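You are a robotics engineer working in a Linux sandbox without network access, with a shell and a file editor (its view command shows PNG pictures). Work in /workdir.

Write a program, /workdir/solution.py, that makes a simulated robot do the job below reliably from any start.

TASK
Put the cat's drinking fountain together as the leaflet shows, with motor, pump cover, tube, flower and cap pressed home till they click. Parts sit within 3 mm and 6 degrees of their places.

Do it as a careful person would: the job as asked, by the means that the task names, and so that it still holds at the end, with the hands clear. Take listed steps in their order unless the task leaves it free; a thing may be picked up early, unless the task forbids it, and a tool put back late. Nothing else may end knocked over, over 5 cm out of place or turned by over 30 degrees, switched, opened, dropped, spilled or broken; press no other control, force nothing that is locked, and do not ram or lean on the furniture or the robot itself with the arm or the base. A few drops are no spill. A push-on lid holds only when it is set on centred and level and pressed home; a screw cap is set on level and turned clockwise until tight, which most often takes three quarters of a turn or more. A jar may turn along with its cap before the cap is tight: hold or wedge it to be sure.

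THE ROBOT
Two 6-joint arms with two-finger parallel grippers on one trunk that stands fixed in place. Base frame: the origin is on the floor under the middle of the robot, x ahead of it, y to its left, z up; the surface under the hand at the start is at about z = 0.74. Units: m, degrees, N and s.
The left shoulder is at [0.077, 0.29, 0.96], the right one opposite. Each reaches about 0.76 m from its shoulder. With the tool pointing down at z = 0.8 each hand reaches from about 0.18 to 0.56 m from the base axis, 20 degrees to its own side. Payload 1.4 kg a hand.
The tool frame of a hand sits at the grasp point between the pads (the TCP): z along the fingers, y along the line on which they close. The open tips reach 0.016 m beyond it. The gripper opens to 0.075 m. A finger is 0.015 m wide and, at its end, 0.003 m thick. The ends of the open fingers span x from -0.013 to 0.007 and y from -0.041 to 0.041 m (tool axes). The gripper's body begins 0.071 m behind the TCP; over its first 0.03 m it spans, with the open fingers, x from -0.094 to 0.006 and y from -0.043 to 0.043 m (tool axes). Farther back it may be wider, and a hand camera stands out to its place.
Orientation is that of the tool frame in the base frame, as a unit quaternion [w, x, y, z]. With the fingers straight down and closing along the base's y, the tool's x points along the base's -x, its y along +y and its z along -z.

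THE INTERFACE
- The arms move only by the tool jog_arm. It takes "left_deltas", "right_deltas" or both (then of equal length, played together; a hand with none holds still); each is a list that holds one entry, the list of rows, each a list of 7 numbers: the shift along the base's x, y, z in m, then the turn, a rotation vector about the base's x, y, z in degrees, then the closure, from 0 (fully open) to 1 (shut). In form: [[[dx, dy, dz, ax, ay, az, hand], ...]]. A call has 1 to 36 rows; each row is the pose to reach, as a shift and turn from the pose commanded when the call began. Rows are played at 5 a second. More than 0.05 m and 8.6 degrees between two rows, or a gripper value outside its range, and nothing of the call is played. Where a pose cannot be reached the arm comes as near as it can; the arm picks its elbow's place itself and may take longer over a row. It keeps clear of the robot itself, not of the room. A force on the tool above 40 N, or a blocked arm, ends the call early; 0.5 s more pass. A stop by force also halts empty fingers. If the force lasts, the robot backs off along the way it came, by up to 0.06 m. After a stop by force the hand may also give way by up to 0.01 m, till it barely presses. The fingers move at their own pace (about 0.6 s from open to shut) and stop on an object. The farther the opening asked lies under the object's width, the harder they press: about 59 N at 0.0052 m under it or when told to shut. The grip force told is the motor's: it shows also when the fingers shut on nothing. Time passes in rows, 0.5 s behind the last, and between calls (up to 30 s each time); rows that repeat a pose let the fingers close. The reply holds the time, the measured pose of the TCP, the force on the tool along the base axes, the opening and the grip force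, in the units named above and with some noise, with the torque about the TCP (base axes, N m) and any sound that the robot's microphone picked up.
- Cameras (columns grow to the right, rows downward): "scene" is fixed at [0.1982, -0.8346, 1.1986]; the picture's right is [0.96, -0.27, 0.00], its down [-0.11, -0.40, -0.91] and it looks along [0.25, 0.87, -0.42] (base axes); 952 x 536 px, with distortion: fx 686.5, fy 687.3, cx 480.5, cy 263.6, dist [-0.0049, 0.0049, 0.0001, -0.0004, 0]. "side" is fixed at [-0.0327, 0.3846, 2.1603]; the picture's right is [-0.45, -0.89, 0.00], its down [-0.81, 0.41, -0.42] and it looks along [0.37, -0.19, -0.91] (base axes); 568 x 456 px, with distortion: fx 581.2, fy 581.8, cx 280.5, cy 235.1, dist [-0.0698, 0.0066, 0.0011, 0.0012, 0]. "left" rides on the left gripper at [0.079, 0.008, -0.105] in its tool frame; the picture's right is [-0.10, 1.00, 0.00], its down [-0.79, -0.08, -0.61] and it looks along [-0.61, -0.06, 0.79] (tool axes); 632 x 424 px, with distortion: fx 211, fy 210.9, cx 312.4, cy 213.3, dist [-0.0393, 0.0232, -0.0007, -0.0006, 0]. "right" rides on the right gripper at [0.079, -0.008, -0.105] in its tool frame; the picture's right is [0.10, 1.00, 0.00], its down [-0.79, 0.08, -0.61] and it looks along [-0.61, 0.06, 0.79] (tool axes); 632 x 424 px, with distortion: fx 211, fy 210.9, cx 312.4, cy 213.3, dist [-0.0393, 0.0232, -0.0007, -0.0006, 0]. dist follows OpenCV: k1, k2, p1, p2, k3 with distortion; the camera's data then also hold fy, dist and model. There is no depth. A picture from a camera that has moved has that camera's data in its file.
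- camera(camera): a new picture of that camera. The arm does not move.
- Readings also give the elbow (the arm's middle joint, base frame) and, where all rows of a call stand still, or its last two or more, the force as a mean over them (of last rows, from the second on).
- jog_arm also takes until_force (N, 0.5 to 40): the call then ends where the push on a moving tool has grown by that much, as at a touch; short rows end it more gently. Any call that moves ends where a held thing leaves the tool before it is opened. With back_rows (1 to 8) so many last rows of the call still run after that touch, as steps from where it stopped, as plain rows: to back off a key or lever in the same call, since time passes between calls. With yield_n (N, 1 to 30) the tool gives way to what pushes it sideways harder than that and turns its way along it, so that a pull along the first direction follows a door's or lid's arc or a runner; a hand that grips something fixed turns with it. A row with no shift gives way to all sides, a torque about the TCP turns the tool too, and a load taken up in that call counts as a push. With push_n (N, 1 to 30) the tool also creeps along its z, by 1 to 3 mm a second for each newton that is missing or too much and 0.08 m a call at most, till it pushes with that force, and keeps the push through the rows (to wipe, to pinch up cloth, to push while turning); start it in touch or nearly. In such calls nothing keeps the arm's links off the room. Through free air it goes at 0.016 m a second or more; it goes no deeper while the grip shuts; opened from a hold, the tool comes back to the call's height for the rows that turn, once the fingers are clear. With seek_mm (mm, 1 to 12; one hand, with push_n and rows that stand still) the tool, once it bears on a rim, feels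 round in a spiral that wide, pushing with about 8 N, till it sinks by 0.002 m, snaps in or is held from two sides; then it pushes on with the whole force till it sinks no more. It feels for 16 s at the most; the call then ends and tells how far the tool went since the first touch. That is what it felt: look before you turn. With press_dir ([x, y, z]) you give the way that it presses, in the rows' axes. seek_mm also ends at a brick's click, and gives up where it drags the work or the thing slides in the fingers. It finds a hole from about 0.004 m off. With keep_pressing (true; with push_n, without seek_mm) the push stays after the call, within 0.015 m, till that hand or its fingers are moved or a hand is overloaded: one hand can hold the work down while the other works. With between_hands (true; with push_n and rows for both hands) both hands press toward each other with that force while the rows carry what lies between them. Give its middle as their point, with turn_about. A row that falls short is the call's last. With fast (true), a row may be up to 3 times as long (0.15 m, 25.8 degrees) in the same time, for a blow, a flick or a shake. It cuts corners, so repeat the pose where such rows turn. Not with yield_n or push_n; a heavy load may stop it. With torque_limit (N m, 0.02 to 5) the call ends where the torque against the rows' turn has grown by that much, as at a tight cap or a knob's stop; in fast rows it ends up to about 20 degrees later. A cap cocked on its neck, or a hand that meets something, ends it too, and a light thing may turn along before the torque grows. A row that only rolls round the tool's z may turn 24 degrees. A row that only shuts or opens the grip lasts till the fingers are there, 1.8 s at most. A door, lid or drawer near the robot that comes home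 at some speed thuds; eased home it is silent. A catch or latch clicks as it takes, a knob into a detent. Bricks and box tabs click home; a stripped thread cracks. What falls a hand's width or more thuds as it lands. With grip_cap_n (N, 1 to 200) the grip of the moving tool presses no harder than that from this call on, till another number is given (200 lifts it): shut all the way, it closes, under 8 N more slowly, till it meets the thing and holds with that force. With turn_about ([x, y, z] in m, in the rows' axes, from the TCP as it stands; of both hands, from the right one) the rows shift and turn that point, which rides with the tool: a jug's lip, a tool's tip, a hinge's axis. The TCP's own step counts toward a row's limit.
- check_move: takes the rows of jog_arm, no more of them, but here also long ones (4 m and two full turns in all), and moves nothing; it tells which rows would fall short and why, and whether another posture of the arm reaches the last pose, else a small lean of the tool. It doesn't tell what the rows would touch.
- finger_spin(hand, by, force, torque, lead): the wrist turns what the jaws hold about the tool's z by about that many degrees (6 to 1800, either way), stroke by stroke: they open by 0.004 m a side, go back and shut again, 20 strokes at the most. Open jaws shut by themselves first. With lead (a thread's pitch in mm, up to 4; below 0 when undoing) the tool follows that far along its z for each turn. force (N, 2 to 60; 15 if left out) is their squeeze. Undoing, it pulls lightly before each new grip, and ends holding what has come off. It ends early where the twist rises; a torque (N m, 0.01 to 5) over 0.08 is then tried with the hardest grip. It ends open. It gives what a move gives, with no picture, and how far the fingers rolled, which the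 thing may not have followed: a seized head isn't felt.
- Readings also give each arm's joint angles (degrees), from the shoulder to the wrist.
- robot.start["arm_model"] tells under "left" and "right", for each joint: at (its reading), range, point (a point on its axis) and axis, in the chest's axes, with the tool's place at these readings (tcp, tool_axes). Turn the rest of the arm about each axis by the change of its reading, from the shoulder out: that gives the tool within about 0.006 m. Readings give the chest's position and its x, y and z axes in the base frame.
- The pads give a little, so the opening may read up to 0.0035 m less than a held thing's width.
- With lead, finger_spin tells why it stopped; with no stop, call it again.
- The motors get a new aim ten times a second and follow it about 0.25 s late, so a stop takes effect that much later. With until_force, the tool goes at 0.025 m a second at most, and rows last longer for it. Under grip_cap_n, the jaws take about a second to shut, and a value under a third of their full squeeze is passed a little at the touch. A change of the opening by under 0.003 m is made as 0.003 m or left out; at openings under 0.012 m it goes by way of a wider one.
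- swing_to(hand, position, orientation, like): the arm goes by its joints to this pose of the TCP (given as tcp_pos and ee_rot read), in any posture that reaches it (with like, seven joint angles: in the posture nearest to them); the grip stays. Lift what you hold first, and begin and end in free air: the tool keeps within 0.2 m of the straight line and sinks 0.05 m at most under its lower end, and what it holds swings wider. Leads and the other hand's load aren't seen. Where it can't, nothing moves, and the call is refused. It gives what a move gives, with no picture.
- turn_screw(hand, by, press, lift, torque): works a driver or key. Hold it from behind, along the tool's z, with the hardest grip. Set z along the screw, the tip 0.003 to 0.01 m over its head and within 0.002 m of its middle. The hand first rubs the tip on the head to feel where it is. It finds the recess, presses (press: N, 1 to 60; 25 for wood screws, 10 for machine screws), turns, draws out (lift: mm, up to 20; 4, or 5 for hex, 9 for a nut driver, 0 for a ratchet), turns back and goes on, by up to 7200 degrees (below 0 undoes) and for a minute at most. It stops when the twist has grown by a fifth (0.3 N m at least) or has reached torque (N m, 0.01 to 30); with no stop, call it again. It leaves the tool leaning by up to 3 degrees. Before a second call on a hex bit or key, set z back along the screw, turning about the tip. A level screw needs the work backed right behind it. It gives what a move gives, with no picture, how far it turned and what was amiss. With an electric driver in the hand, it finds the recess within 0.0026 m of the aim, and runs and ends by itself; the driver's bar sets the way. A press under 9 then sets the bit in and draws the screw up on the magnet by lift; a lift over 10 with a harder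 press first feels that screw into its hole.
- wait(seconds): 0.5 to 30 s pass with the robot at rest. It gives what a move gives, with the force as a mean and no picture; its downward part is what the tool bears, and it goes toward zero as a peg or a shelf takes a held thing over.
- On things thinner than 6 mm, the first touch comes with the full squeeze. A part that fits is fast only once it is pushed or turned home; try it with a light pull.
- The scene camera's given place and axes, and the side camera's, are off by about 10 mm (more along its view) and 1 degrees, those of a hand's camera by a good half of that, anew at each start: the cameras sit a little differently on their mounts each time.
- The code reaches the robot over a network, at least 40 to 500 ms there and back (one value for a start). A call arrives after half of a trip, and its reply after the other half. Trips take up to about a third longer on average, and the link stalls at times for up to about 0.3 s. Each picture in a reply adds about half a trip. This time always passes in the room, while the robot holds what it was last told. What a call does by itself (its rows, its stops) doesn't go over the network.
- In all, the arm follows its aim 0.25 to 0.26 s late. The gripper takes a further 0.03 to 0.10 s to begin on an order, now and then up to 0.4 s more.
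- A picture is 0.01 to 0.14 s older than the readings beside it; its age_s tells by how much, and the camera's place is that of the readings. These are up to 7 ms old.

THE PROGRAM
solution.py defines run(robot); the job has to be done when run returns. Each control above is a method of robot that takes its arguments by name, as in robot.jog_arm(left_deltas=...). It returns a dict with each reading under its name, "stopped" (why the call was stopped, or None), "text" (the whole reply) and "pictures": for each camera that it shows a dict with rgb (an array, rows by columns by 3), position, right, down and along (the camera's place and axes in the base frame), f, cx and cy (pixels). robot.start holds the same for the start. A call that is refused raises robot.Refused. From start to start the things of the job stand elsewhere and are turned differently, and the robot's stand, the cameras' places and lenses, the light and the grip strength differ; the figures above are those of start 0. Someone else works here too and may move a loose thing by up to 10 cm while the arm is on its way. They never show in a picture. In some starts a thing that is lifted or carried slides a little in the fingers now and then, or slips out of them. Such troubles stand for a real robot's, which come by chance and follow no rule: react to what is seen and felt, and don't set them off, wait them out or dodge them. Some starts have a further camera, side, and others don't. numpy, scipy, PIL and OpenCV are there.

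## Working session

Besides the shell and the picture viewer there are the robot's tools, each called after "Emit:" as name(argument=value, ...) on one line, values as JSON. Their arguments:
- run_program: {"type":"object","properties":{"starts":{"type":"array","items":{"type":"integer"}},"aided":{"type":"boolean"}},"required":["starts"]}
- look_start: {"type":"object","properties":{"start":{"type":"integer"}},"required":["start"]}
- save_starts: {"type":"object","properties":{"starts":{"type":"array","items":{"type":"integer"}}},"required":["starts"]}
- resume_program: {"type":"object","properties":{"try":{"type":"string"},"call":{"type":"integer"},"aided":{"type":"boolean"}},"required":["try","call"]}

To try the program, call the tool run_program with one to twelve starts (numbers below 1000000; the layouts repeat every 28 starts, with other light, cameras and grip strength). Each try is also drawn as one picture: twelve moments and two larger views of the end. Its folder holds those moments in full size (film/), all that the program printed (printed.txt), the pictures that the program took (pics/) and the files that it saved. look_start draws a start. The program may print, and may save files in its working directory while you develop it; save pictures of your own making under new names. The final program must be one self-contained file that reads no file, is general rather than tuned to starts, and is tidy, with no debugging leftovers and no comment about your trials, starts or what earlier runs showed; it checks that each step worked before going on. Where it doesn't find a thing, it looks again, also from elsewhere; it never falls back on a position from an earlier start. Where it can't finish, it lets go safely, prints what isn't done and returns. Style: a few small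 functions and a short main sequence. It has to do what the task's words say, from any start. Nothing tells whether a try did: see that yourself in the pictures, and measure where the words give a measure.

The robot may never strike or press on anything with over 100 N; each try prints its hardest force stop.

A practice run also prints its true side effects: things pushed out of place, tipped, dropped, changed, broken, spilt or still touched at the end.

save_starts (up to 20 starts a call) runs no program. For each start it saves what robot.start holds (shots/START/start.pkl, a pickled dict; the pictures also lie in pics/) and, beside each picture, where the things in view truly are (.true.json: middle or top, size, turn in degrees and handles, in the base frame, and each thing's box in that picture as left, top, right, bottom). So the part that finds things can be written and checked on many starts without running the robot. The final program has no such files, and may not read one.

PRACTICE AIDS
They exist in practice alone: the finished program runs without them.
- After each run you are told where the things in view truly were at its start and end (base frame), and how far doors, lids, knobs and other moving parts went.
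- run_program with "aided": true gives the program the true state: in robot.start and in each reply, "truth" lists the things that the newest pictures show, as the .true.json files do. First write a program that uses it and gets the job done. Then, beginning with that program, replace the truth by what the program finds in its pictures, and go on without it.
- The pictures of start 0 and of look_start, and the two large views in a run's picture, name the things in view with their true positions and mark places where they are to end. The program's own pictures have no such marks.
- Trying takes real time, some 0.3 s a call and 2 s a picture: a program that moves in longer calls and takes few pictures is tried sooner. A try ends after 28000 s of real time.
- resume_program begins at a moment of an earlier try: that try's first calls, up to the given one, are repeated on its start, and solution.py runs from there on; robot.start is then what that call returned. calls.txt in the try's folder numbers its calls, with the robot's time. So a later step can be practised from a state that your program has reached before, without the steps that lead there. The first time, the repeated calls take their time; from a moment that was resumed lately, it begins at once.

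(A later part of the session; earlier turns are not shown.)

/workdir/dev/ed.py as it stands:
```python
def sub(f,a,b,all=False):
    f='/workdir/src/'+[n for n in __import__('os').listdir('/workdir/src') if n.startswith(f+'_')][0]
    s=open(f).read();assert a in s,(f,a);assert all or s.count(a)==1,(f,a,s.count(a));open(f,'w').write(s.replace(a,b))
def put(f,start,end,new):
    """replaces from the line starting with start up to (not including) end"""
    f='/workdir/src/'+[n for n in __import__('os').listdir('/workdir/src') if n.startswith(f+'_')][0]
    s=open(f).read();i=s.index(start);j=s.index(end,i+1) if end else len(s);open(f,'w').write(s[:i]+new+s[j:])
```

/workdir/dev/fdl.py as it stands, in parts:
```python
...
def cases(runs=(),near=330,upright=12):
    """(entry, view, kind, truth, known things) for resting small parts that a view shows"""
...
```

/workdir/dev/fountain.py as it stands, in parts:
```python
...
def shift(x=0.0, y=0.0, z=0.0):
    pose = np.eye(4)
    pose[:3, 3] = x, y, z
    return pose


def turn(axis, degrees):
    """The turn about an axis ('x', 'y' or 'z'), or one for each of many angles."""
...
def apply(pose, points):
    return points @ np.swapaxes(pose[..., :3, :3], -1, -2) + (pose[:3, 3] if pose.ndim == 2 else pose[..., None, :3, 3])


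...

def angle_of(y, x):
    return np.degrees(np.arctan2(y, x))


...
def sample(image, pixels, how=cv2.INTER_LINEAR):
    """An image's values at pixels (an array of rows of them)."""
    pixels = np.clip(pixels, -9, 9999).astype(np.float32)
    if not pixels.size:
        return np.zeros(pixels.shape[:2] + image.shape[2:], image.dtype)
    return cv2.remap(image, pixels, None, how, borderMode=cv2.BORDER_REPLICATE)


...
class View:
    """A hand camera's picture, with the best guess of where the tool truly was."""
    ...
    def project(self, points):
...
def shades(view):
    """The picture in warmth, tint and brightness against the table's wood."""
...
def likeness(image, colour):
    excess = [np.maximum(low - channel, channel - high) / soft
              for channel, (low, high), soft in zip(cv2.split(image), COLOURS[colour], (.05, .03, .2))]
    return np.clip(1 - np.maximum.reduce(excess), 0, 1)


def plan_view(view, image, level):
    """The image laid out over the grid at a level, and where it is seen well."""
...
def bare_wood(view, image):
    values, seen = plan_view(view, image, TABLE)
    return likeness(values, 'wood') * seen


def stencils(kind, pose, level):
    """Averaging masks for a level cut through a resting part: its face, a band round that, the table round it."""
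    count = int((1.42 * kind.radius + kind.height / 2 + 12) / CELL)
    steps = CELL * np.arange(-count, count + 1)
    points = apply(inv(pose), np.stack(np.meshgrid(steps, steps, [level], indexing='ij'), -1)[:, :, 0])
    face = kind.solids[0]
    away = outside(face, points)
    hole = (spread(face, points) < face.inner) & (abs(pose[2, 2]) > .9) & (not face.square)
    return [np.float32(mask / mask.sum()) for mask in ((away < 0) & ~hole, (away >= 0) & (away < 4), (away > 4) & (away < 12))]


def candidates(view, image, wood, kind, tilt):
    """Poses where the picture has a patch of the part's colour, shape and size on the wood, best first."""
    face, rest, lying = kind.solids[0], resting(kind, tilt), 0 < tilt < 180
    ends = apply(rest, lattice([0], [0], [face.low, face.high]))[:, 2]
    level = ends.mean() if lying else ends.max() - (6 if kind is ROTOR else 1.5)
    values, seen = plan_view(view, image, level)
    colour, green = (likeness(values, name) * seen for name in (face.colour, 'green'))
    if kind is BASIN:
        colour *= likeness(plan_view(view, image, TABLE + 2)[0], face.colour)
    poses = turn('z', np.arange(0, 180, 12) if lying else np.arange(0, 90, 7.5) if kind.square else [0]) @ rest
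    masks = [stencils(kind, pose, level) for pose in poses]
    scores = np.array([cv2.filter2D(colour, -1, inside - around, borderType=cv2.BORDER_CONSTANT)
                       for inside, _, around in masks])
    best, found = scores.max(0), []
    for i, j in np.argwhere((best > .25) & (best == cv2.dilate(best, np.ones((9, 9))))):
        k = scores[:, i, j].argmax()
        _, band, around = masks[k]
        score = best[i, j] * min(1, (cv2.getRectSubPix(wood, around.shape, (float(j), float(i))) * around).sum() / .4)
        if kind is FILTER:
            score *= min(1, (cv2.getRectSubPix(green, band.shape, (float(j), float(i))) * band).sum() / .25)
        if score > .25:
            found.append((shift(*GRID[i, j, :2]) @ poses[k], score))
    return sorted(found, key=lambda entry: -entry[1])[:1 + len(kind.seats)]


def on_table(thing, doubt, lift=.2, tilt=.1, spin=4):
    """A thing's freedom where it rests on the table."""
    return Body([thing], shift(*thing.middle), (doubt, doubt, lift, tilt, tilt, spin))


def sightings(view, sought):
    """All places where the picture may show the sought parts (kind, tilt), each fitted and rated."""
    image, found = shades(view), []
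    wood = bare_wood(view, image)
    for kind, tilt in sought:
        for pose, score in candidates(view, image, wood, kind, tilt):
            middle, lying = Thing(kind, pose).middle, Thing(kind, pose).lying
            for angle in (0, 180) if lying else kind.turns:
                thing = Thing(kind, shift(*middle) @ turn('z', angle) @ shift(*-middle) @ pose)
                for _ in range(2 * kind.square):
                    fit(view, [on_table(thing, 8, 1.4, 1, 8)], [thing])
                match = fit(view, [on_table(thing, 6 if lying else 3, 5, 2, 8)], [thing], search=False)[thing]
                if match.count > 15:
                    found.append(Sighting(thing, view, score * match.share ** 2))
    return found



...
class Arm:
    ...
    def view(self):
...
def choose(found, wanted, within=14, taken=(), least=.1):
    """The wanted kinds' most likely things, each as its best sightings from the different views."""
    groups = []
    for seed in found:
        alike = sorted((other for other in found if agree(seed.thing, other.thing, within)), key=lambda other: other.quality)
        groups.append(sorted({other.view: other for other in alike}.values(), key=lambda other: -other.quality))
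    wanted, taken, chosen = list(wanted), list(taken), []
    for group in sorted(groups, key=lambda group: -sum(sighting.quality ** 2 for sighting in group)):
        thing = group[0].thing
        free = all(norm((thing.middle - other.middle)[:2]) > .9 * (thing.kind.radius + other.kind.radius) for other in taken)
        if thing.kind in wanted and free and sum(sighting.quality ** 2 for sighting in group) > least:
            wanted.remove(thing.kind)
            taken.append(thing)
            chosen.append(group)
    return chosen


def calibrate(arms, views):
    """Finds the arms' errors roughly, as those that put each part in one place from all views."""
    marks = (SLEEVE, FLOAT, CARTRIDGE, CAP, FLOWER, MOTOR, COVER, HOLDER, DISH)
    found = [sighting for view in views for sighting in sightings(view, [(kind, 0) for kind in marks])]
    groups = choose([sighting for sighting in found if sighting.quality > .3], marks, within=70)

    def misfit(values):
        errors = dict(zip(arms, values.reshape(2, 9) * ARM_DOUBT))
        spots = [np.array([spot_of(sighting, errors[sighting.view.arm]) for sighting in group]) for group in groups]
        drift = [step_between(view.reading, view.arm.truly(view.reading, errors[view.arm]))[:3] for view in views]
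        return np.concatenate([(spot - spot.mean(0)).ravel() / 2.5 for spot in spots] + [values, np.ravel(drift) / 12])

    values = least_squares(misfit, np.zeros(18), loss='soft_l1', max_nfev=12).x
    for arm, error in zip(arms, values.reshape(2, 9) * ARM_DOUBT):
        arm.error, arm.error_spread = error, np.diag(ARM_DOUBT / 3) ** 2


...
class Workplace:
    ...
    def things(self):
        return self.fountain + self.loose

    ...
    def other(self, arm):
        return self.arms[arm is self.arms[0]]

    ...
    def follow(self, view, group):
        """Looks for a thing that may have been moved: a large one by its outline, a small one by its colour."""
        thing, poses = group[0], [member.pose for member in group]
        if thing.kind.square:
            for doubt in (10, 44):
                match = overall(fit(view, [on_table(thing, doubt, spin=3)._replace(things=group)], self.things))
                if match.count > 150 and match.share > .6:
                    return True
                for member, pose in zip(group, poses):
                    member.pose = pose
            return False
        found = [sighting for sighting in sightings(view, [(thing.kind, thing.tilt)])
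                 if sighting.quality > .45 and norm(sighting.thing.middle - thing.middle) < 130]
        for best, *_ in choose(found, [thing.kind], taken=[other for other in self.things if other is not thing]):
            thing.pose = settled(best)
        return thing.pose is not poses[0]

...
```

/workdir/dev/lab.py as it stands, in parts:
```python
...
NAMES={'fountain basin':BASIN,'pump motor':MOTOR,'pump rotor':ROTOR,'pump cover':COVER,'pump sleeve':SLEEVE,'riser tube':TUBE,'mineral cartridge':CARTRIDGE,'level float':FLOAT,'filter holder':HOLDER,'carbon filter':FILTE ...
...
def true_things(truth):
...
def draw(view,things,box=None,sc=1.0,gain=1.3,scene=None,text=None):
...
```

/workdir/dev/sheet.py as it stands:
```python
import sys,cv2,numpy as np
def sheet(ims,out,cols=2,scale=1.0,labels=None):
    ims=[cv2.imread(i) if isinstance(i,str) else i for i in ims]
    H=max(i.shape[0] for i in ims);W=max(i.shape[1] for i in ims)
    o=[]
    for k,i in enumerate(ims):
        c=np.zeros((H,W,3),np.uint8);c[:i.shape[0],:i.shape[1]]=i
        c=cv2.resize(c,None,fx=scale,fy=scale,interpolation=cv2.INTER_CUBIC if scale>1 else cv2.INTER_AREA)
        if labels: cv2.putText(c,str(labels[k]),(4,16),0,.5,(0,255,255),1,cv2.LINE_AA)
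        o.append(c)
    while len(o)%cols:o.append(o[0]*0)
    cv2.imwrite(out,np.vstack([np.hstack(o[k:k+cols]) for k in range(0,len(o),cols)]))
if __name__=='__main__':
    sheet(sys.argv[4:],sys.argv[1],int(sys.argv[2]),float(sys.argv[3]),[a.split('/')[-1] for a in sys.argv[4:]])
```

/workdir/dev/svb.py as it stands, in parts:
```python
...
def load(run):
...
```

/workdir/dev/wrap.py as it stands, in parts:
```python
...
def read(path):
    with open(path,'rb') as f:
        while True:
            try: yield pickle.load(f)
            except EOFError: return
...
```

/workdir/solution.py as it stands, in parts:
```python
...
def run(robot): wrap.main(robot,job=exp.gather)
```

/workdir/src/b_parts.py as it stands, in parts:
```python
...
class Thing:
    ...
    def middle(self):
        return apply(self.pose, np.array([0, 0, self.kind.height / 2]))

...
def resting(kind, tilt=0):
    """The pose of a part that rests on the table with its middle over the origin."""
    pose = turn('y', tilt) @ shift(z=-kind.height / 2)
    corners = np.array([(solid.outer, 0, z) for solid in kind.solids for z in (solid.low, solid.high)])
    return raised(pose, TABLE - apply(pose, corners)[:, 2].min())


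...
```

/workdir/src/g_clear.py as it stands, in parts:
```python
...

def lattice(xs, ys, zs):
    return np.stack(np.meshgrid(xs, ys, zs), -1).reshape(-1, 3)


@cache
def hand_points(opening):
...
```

```bash
cd /workdir/dev; cat > g6.py <<'E'
from lab import *
import collections
R=pickle.load(open('g5.pkl','rb'));K={k.name:k for k in NAMES.values()}
# marks
for name in('motor','cartridge','filter','cap'):
    a={0:[],180:[]}
    for r in R:
        if r['kind']==name and r['tilt'] in a:
            h=max((h for h in r['H'] if h[0]==r['tilt']),key=lambda h:h[3]);a[r['tilt']].append((h[5],r['d']))
    for t in a:print(name,t,' '.join('%.2f'%x[0] for x in sorted(a[t])))
def ev(score):
    tab=collections.defaultdict(lambda:[0,0,[]])
    for r in R:
        k=K[r['kind']];s=[score(h) for h in r['H']];b=r['H'][int(np.argmax(s))]
        ok=b[0]==r['tilt'] and norm((Thing(k,b[1]).middle-r['c'])[:2])<9;x=tab[r['kind'][-6:],r['tilt']];x[0]+=ok;x[1]+=1
        if not ok:x[2].append('%s#%d:%d'%(r['run'][-2:],r['n'],b[0]))
    print(sum(x[0] for x in tab.values()),len(R));return tab
def mk(h):
    return 1-.6*min(1,h[4]/.4)*((h[5]<.75)!=h[6])
for lam in(0,.3,.45,.6):ev(lambda h:h[2]*(h[3]-lam)*mk(h))
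for p in(0,.25,.5):ev(lambda h:h[2]**p*h[3]**2*mk(h))
for k,x in sorted(ev(lambda h:h[2]**.5*h[3]**2*mk(h)).items()):print(k,x)
E
python g6.py
```

```text
motor 0 0.08 0.09 0.10 0.11 0.13 0.62
motor 180 0.95 0.96 0.96 0.96 0.97 0.97 0.98 0.98 0.98 0.98 0.99 0.99 0.99 0.99 0.99 0.99 0.99 1.00 1.00 1.03
cartridge 0 0.39 0.39 0.43 0.49 0.50 0.59 0.60 0.68 0.70 0.72
cartridge 180 0.82 0.88 0.93 0.94 0.94 0.96 0.96 0.97 0.97 0.98 0.98 0.98 0.98 0.99 0.99 0.99 0.99 0.99 0.99 0.99 0.99 0.99 0.99 0.99 1.00 1.00
filter 0 0.39 0.39 0.40 0.42 0.43 0.43 0.44 0.45 0.48 0.48 0.48 0.49 0.52 0.56
filter 180 0.86 0.93 0.93 0.97 0.97 1.00 1.12
cap 0 0.95 0.96 0.97 0.98 0.99 0.99 0.99 1.00 1.00 1.00 1.00 1.00
cap 180 0.15 0.21 0.22 0.24 0.25 0.27 0.28 0.30 0.31 0.31 0.33 0.34 0.35 0.38 0.40 0.41 0.46
336 357
349 357
350 357
350 357
350 357
350 357
350 357
350 357
(' cover', 0) [np.int64(6), 6, []]
(' cover', 90) [np.int64(6), 6, []]
(' cover', 141) [np.int64(12), 12, []]
('cap', 0) [np.int64(12), 12, []]
('cap', 90) [np.int64(34), 35, ['46#360:90']]
('cap', 180) [np.int64(17), 17, []]
('filter', 0) [np.int64(14), 14, []]
('filter', 90) [np.int64(33), 33, []]
('filter', 180) [np.int64(7), 7, []]
('float', 0) [np.int64(13), 13, []]
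('float', 90) [np.int64(4), 4, []]
('flower', 0) [np.int64(16), 16, []]
('flower', 47) [np.int64(7), 7, []]
('flower', 180) [np.int64(2), 7, ['79#792:180', '79#820:180', '79#852:180', '79#862:180', '79#875:180']]
('motor', 0) [np.int64(6), 6, []]
('motor', 90) [np.int64(37), 38, ['46#109:90']]
('motor', 180) [np.int64(20), 20, []]
('rotor', 0) [np.int64(7), 7, []]
('rotor', 74) [np.int64(17), 17, []]
('sleeve', 0) [np.int64(4), 4, []]
('sleeve', 90) [np.int64(4), 4, []]
('tridge', 0) [np.int64(10), 10, []]
('tridge', 90) [np.int64(25), 25, []]
('tridge', 180) [np.int64(26), 26, []]
('tube', 0) [np.int64(9), 9, []]
('tube', 94) [np.int64(2), 2, []]
```

```bash
cd /workdir/dev; cat > g7.py <<'E'
from fdl import *
R=pickle.load(open('g5.pkl','rb'));K={k.name:k for k in NAMES.values()}
mk=lambda h:1-.6*min(1,h[4]/.4)*((h[5]<.78)!=h[6])
sc=lambda h:h[2]**.25*h[3]**2*mk(h)
want={}
for key in[('motor',90),('cartridge',90),('cap',90),('filter',90),('rotor',74),('pump cover',141),('pump cover',90),('flower',47)]:
    rs=[r for r in R if (r['kind'],r['tilt'])==key and r['d']<240]
    for i in np.linspace(0,len(rs)-1,8).astype(int):want.setdefault((rs[i]['run'],rs[i]['n']),[]).append((key,rs[i]))
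rows={}
for f in sorted(glob.glob('fd/*.pkl')):
    for e in wrap.read(f):
        for key,r in want.get((e['run'],e['n']),[]):
            v=View(e['pic'],e['tool'].copy(),e['mount'],e['width']);b=max(r['H'],key=sc);t=Thing(K[r['kind']],b[1])
            o=max((h for h in r['H'] if h[1][:3,2]@b[1][:3,2]<.8),key=sc)
            x,y=v.project(t.middle[None])[0];s=int(36*211/r['d'])+6
            im=draw(v,[t],(x-s,y-s,x+s,y+s),90/s,text='%.2f %.2f' %(b[3],sc(o)/sc(b)));tip=(v.project(apply(t.pose,np.array([[0,0,t.kind.height]])))[0]-[x-s,y-s])*90/s
            cv2.circle(im,tuple(tip.astype(int).tolist()),4,(255,0,255),-1);rows.setdefault(key,[]).append(cv2.resize(im,(180,180)))
cv2.imwrite('../v/a.png',np.vstack([np.hstack((r+[r[0]*0]*8)[:8]) for r in rows.values()]))
E
python g7.py
```

```text
(no output)
```

View /workdir/v/a.png

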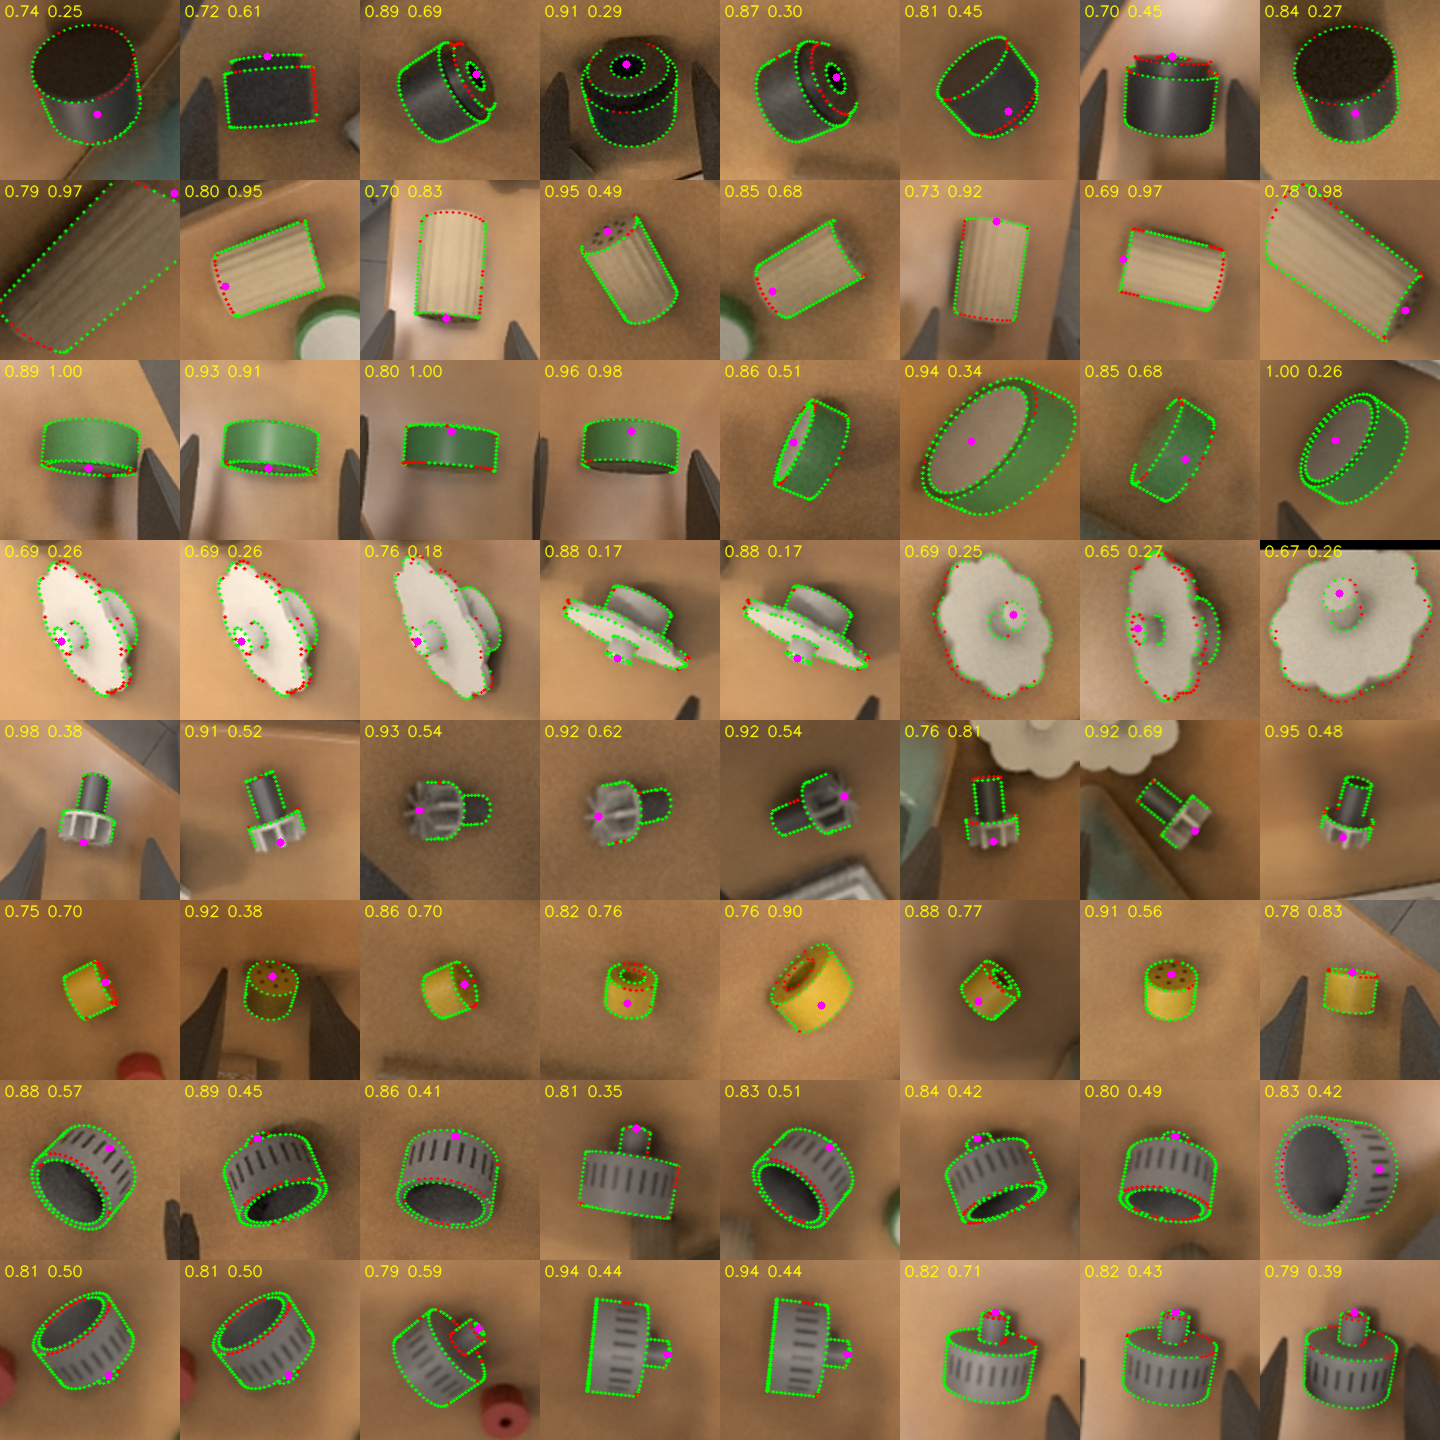

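```bash
cd /workdir/dev; cat > g8.py <<'E'
# rough detection in search views
from fdl import *
from multiprocessing import Pool
import collections
def job(run):
    out=[]
    for e,v,k,t,c,d in cases([run],400,25):
        if d<215:continue
        known=true_things([u for u in e['truth'] if norm(1000*np.array(u['centre'])-c)>1]);t0=__import__('time').time()
        S=sightings(v,[(k,x) for x in k.tilts]) if len(sys.argv)<2 else F.fallen_sightings(v,[k])
        good=[s for s in S if norm((s.thing.middle-c)[:2])<18]
        bad=[s for s in S if s not in good and all(norm((s.thing.middle-o.middle)[:2])>.9*(k.radius+o.kind.radius) for o in known)]
        g=max(good,key=lambda s:s.quality,default=None)
        out.append((k.name[-6:],t,g.quality if g else 0,g and g.thing.tilt==t,max([s.quality for s in bad]+[0]),run[-2:],e['n'],__import__('time').time()-t0))
    return out
if __name__=='__main__':
    R=sum(Pool(2).map(job,[f[3:-4] for f in sorted(glob.glob('fd/*.pkl'))],1),[]);T=collections.defaultdict(list)
    for r in R:T[r[:2]].append(r)
    for k,rs in sorted(T.items()):print(k,len(rs),'q',np.quantile([r[2] for r in rs],[0,.2,.5,.8]).round(2).tolist(),'tilt ok',sum(bool(r[3]) for r in rs),'false',[(round(float(r[4]),2),r[5],r[6]) for r in rs if r[4]>.25][:4],'%.1fs'%np.mean([r[7] for r in rs]))
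E
timeout 575 python g8.py
```

```text
(' cover', 0) 4 q [0.63, 0.7, 0.75, 0.77] tilt ok 4 false [] 0.2s
(' cover', 90) 3 q [0.09, 0.12, 0.15, 0.53] tilt ok 2 false [] 0.2s
(' cover', 141) 8 q [0.0, 0.09, 0.15, 0.2] tilt ok 2 false [] 0.2s
('cap', 0) 5 q [0.7, 0.72, 0.83, 0.84] tilt ok 5 false [] 0.1s
('cap', 90) 12 q [0.27, 0.33, 0.56, 0.65] tilt ok 8 false [] 0.1s
('cap', 180) 9 q [0.39, 0.51, 0.7, 0.79] tilt ok 5 false [] 0.1s
('filter', 0) 12 q [0.41, 0.42, 0.51, 0.63] tilt ok 8 false [] 0.1s
('filter', 90) 14 q [0.0, 0.0, 0.0, 0.14] tilt ok 5 false [] 0.1s
('filter', 180) 6 q [0.0, 0.0, 0.0, 0.0] tilt ok 0 false [] 0.1s
('float', 0) 5 q [0.7, 0.71, 0.75, 0.87] tilt ok 5 false [] 0.1s
('flower', 0) 6 q [0.67, 0.71, 0.75, 0.83] tilt ok 6 false [] 0.2s
('flower', 47) 6 q [0.09, 0.09, 0.3, 0.42] tilt ok 5 false [] 0.2s
('motor', 0) 2 q [0.76, 0.76, 0.76, 0.76] tilt ok 0 false [] 0.1s
('motor', 90) 13 q [0.1, 0.2, 0.47, 0.61] tilt ok 7 false [] 0.1s
('motor', 180) 18 q [0.0, 0.11, 0.57, 0.72] tilt ok 14 false [] 0.1s
('rotor', 0) 5 q [0.0, 0.34, 0.61, 0.74] tilt ok 4 false [] 0.1s
('rotor', 74) 23 q [0.0, 0.27, 0.32, 0.47] tilt ok 17 false [(0.41, '75', 280), (0.46, '81', 201), (0.46, '45', 365), (0.5, '45', 442)] 0.1s
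('sleeve', 0) 2 q [0.76, 0.76, 0.76, 0.76] tilt ok 2 false [] 0.1s
('sleeve', 90) 1 q [0.08, 0.08, 0.08, 0.08] tilt ok 0 false [] 0.1s
('tridge', 0) 2 q [0.58, 0.58, 0.59, 0.6] tilt ok 1 false [] 0.1s
('tridge', 90) 13 q [0.16, 0.31, 0.59, 0.65] tilt ok 13 false [] 0.1s
('tridge', 180) 12 q [0.19, 0.66, 0.75, 0.83] tilt ok 5 false [] 0.1s
('tube', 94) 1 q [0.3, 0.3, 0.3, 0.3] tilt ok 1 false [] 0.1s
```

```bash
cd /workdir/dev; cat > /tmp/e.py <<'E'
from ed import *
put('d','def candidates','    values, seen = plan_view(view, image, level)','''def peaks(score, least):
    return np.argwhere((score > least) & (score == cv2.dilate(score, np.ones((9, 9)))))


def candidates(view, image, wood, kind):
    """Poses where the picture has a patch of the part's colour, shape and size on the wood, best first."""
    face, rest, lying = kind.solids[0], resting(kind, kind.tilts[0]), kind is TUBE
    level = Thing(kind, rest).middle[2] if lying else TABLE + face.high - (6 if kind is ROTOR else 1.5)
''')
sub('d',"(abs(pose[2, 2]) > .9)","(pose[2, 2] > .9)")
sub('d',"    for i, j in np.argwhere((best > .25) & (best == cv2.dilate(best, np.ones((9, 9))))):","    for i, j in peaks(best, .25):")
put('d','def sightings',None,'''def sightings(view, kinds):
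    """All places where the picture may show these parts as they are laid out, each fitted and rated."""
    image, found = shades(view), []
    wood = bare_wood(view, image)
    for kind in dict.fromkeys(kinds):
        for pose, score in candidates(view, image, wood, kind):
            middle, lying = Thing(kind, pose).middle, kind is TUBE
            for angle in (0, 180) if lying else kind.turns:
                thing = Thing(kind, shift(*middle) @ turn('z', angle) @ shift(*-middle) @ pose)
                for _ in range(2 * kind.square):
                    fit(view, [on_table(thing, 8, 1.4, 1, 8)], [thing])
                match = fit(view, [on_table(thing, 6 if lying else 3, 5, 2, 8)], [thing], search=False)[thing]
                if match.count > 15:
                    found.append(Sighting(thing, view, score * match.share ** 2))
    return found


def apart(thing, others):
    return all(norm((thing.middle - other.middle)[:2]) > .9 * (thing.kind.radius + other.kind.radius) for other in others)


def patches(view, image, wood, kind):
    """Spots where the picture has a patch of a small part's colours on the wood, whatever its shape, best first."""
    values, seen = plan_view(view, image, TABLE + 1.5 * min(kind.radius, kind.height / 2))
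    colour = np.max([likeness(values, solid.colour) for solid in kind.solids], 0) * seen
    box = (2 * int((kind.radius + kind.height / 2) / CELL) + 1,) * 2
    score = cv2.GaussianBlur(np.float32(colour), (0, 0), kind.radius / CELL / 2)
    score = (score - cv2.blur(np.float32(colour), box)) * np.minimum(cv2.blur(np.float32(wood), box) / .4, 1)
    return sorted(((GRID[i, j, :2], min(score[i, j] / .3, 1)) for i, j in peaks(score, .1)), key=lambda entry: -entry[1])


def wrong_end(view, thing):
    """How plainly (0 to 1) the end that faces the camera is the other one, by its mark."""
    if not thing.kind.mark:
        return 0
    marked, *radii = thing.kind.mark
    eye, half = apply(inv(thing.pose), view.eye), thing.kind.height / 2
    end = 2 * half * (eye[2] > half)
    rings = apply(thing.pose @ turn('z', np.arange(0, 360, 7.5)), lattice(radii, [0], [end]))
    dark, plain = sample(view.rgb[..., 0] + 3, view.project(rings)).T
    has_mark = np.quantile(dark, .2) < .78 * np.median(plain)
    return np.clip((abs(eye[2] - half) - half) / norm(eye) / .3, 0, 1) * (has_mark != (abs(end - marked) < 1))


def guesses(view, kinds, known):
    """The likeliest ways in which these small parts may lie after a fall, apart from the known things."""
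    image, found = shades(view), []
    wood = bare_wood(view, image)
    for kind in dict.fromkeys(kinds):
        spots = [entry for entry in patches(view, image, wood, kind) if apart(Thing(kind, shift(*entry[0])), known)]
        for spot, score in spots[:3]:
            options = []
            for tilt in kind.tilts:
                for heading in range(0, 360, 15) if 0 < tilt < 180 else kind.turns:
                    thing = Thing(kind, shift(*spot) @ turn('z', heading) @ resting(kind, tilt))
                    fit(view, [on_table(thing, 5, 1, 1, 8)], [thing])
                    count, share = fit(view, [on_table(thing, 2, 3, 2, 8)], [thing], search=False)[thing]
                    quality = score * share ** 2 * (count / 100) ** .25 * (1 - .6 * wrong_end(view, thing))
                    options.append(Sighting(thing, view, quality * (count > 15)))
            found += sorted(options, key=lambda option: option.quality)[-10:]
    return found
''')
# lattice is needed earlier now
src=open('/workdir/src/g_clear.py').read()
L='''def lattice(xs, ys, zs):
    return np.stack(np.meshgrid(xs, ys, zs), -1).reshape(-1, 3)


'''
sub('g',L,'')
sub('a','def angle_of',L+'def angle_of')
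sub('f','''        free = all(norm((thing.middle - other.middle)[:2]) > .9 * (thing.kind.radius + other.kind.radius) for other in taken)
        if thing.kind in wanted and free and sum''','''        if thing.kind in wanted and apart(thing, taken) and sum''')
sub('f',"sightings(view, [(kind, 0) for kind in marks])","sightings(view, marks)")
sub('h','''        found = [sighting for sighting in sightings(view, [(thing.kind, thing.tilt)])
                 if sighting.quality > .45 and norm(sighting.thing.middle - thing.middle) < 130]
''','''        found = [sighting for sighting in sightings(view, [thing.kind]) if sighting.quality > .45
                 and norm(sighting.thing.middle - thing.middle) < 130 and sighting.thing.tilt == thing.tilt]
''')
E
PYTHONPATH=.:$PYTHONPATH python /tmp/e.py; sed -i 's/S=sightings(v,\[(k,x) for x in k.tilts\]) if len(sys.argv)<2 else F.fallen_sightings(v,\[k\])/S=guesses(v,[k],known)/; s/if d<215:continue/if d<float(sys.argv[1]) or d>float(sys.argv[2]):continue/' g8.py; timeout 575 python g8.py 215 400
```

```text
(' cover', 0) 4 q [0.78, 0.83, 0.88, 0.9] tilt ok 4 false [(0.38, '81', 91), (0.47, '45', 5), (0.39, '47', 5), (0.59, '57', 20)] 2.6s
(' cover', 90) 3 q [0.67, 0.69, 0.72, 0.89] tilt ok 3 false [(0.39, '47', 210), (0.28, '47', 213)] 2.6s
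(' cover', 141) 8 q [0.0, 0.66, 0.7, 0.77] tilt ok 7 false [(0.5, '45', 253), (0.43, '45', 330), (0.31, '47', 246), (0.28, '47', 249)] 2.6s
('cap', 0) 5 q [0.63, 0.68, 0.71, 0.72] tilt ok 5 false [] 0.3s
('cap', 90) 12 q [0.38, 0.57, 0.63, 0.79] tilt ok 11 false [] 0.3s
('cap', 180) 9 q [0.57, 0.73, 0.78, 0.8] tilt ok 9 false [] 0.3s
('filter', 0) 12 q [0.43, 0.58, 0.66, 0.81] tilt ok 12 false [(0.42, '58', 11), (0.45, '58', 565), (0.46, '79', 18), (0.31, '79', 24)] 1.2s
('filter', 90) 14 q [0.0, 0.51, 0.72, 0.84] tilt ok 13 false [(0.45, '45', 291), (0.48, '45', 320), (0.67, '45', 323), (0.35, '45', 356)] 1.2s
('filter', 180) 6 q [0.79, 0.81, 0.84, 0.93] tilt ok 6 false [(0.53, '74', 209), (0.59, '74', 321)] 1.3s
('float', 0) 5 q [0.79, 0.79, 0.81, 0.84] tilt ok 5 false [] 0.3s
('flower', 0) 6 q [0.67, 0.67, 0.74, 0.77] tilt ok 6 false [(0.34, '58', 18), (0.28, '45', 16), (0.31, '46', 18), (0.37, '47', 20)] 1.4s
('flower', 47) 6 q [0.49, 0.59, 0.62, 0.66] tilt ok 6 false [(0.27, '74', 309), (0.29, '74', 313)] 1.3s
('motor', 0) 2 q [0.77, 0.8, 0.85, 0.89] tilt ok 2 false [] 1.2s
('motor', 90) 13 q [0.53, 0.7, 0.79, 0.85] tilt ok 13 false [(0.28, '75', 227), (0.41, '46', 115)] 1.3s
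('motor', 180) 18 q [0.0, 0.0, 0.55, 0.75] tilt ok 13 false [(0.35, '46', 189), (0.32, '46', 308), (0.27, '46', 314), (0.33, '46', 320)] 1.3s
('rotor', 0) 5 q [0.0, 0.0, 0.0, 0.75] tilt ok 2 false [(0.37, '63', 167), (0.35, '81', 104), (0.33, '46', 22)] 1.0s
('rotor', 74) 23 q [0.0, 0.0, 0.47, 0.7] tilt ok 13 false [(0.34, '74', 309), (0.36, '74', 311), (0.33, '74', 313), (0.26, '75', 255)] 1.0s
('sleeve', 0) 2 q [0.16, 0.35, 0.64, 0.93] tilt ok 1 false [(0.38, '63', 171)] 0.8s
('sleeve', 90) 1 q [0.83, 0.83, 0.83, 0.83] tilt ok 1 false [] 0.4s
('tridge', 0) 2 q [0.6, 0.62, 0.67, 0.71] tilt ok 1 false [] 1.0s
('tridge', 90) 13 q [0.0, 0.61, 0.71, 0.86] tilt ok 12 false [(0.32, '58', 289), (0.3, '58', 318), (0.26, '45', 410)] 1.0s
('tridge', 180) 12 q [0.44, 0.68, 0.74, 0.79] tilt ok 12 false [] 1.1s
('tube', 94) 1 q [0.0, 0.0, 0.0, 0.0] tilt ok 0 false [] 1.3s
```

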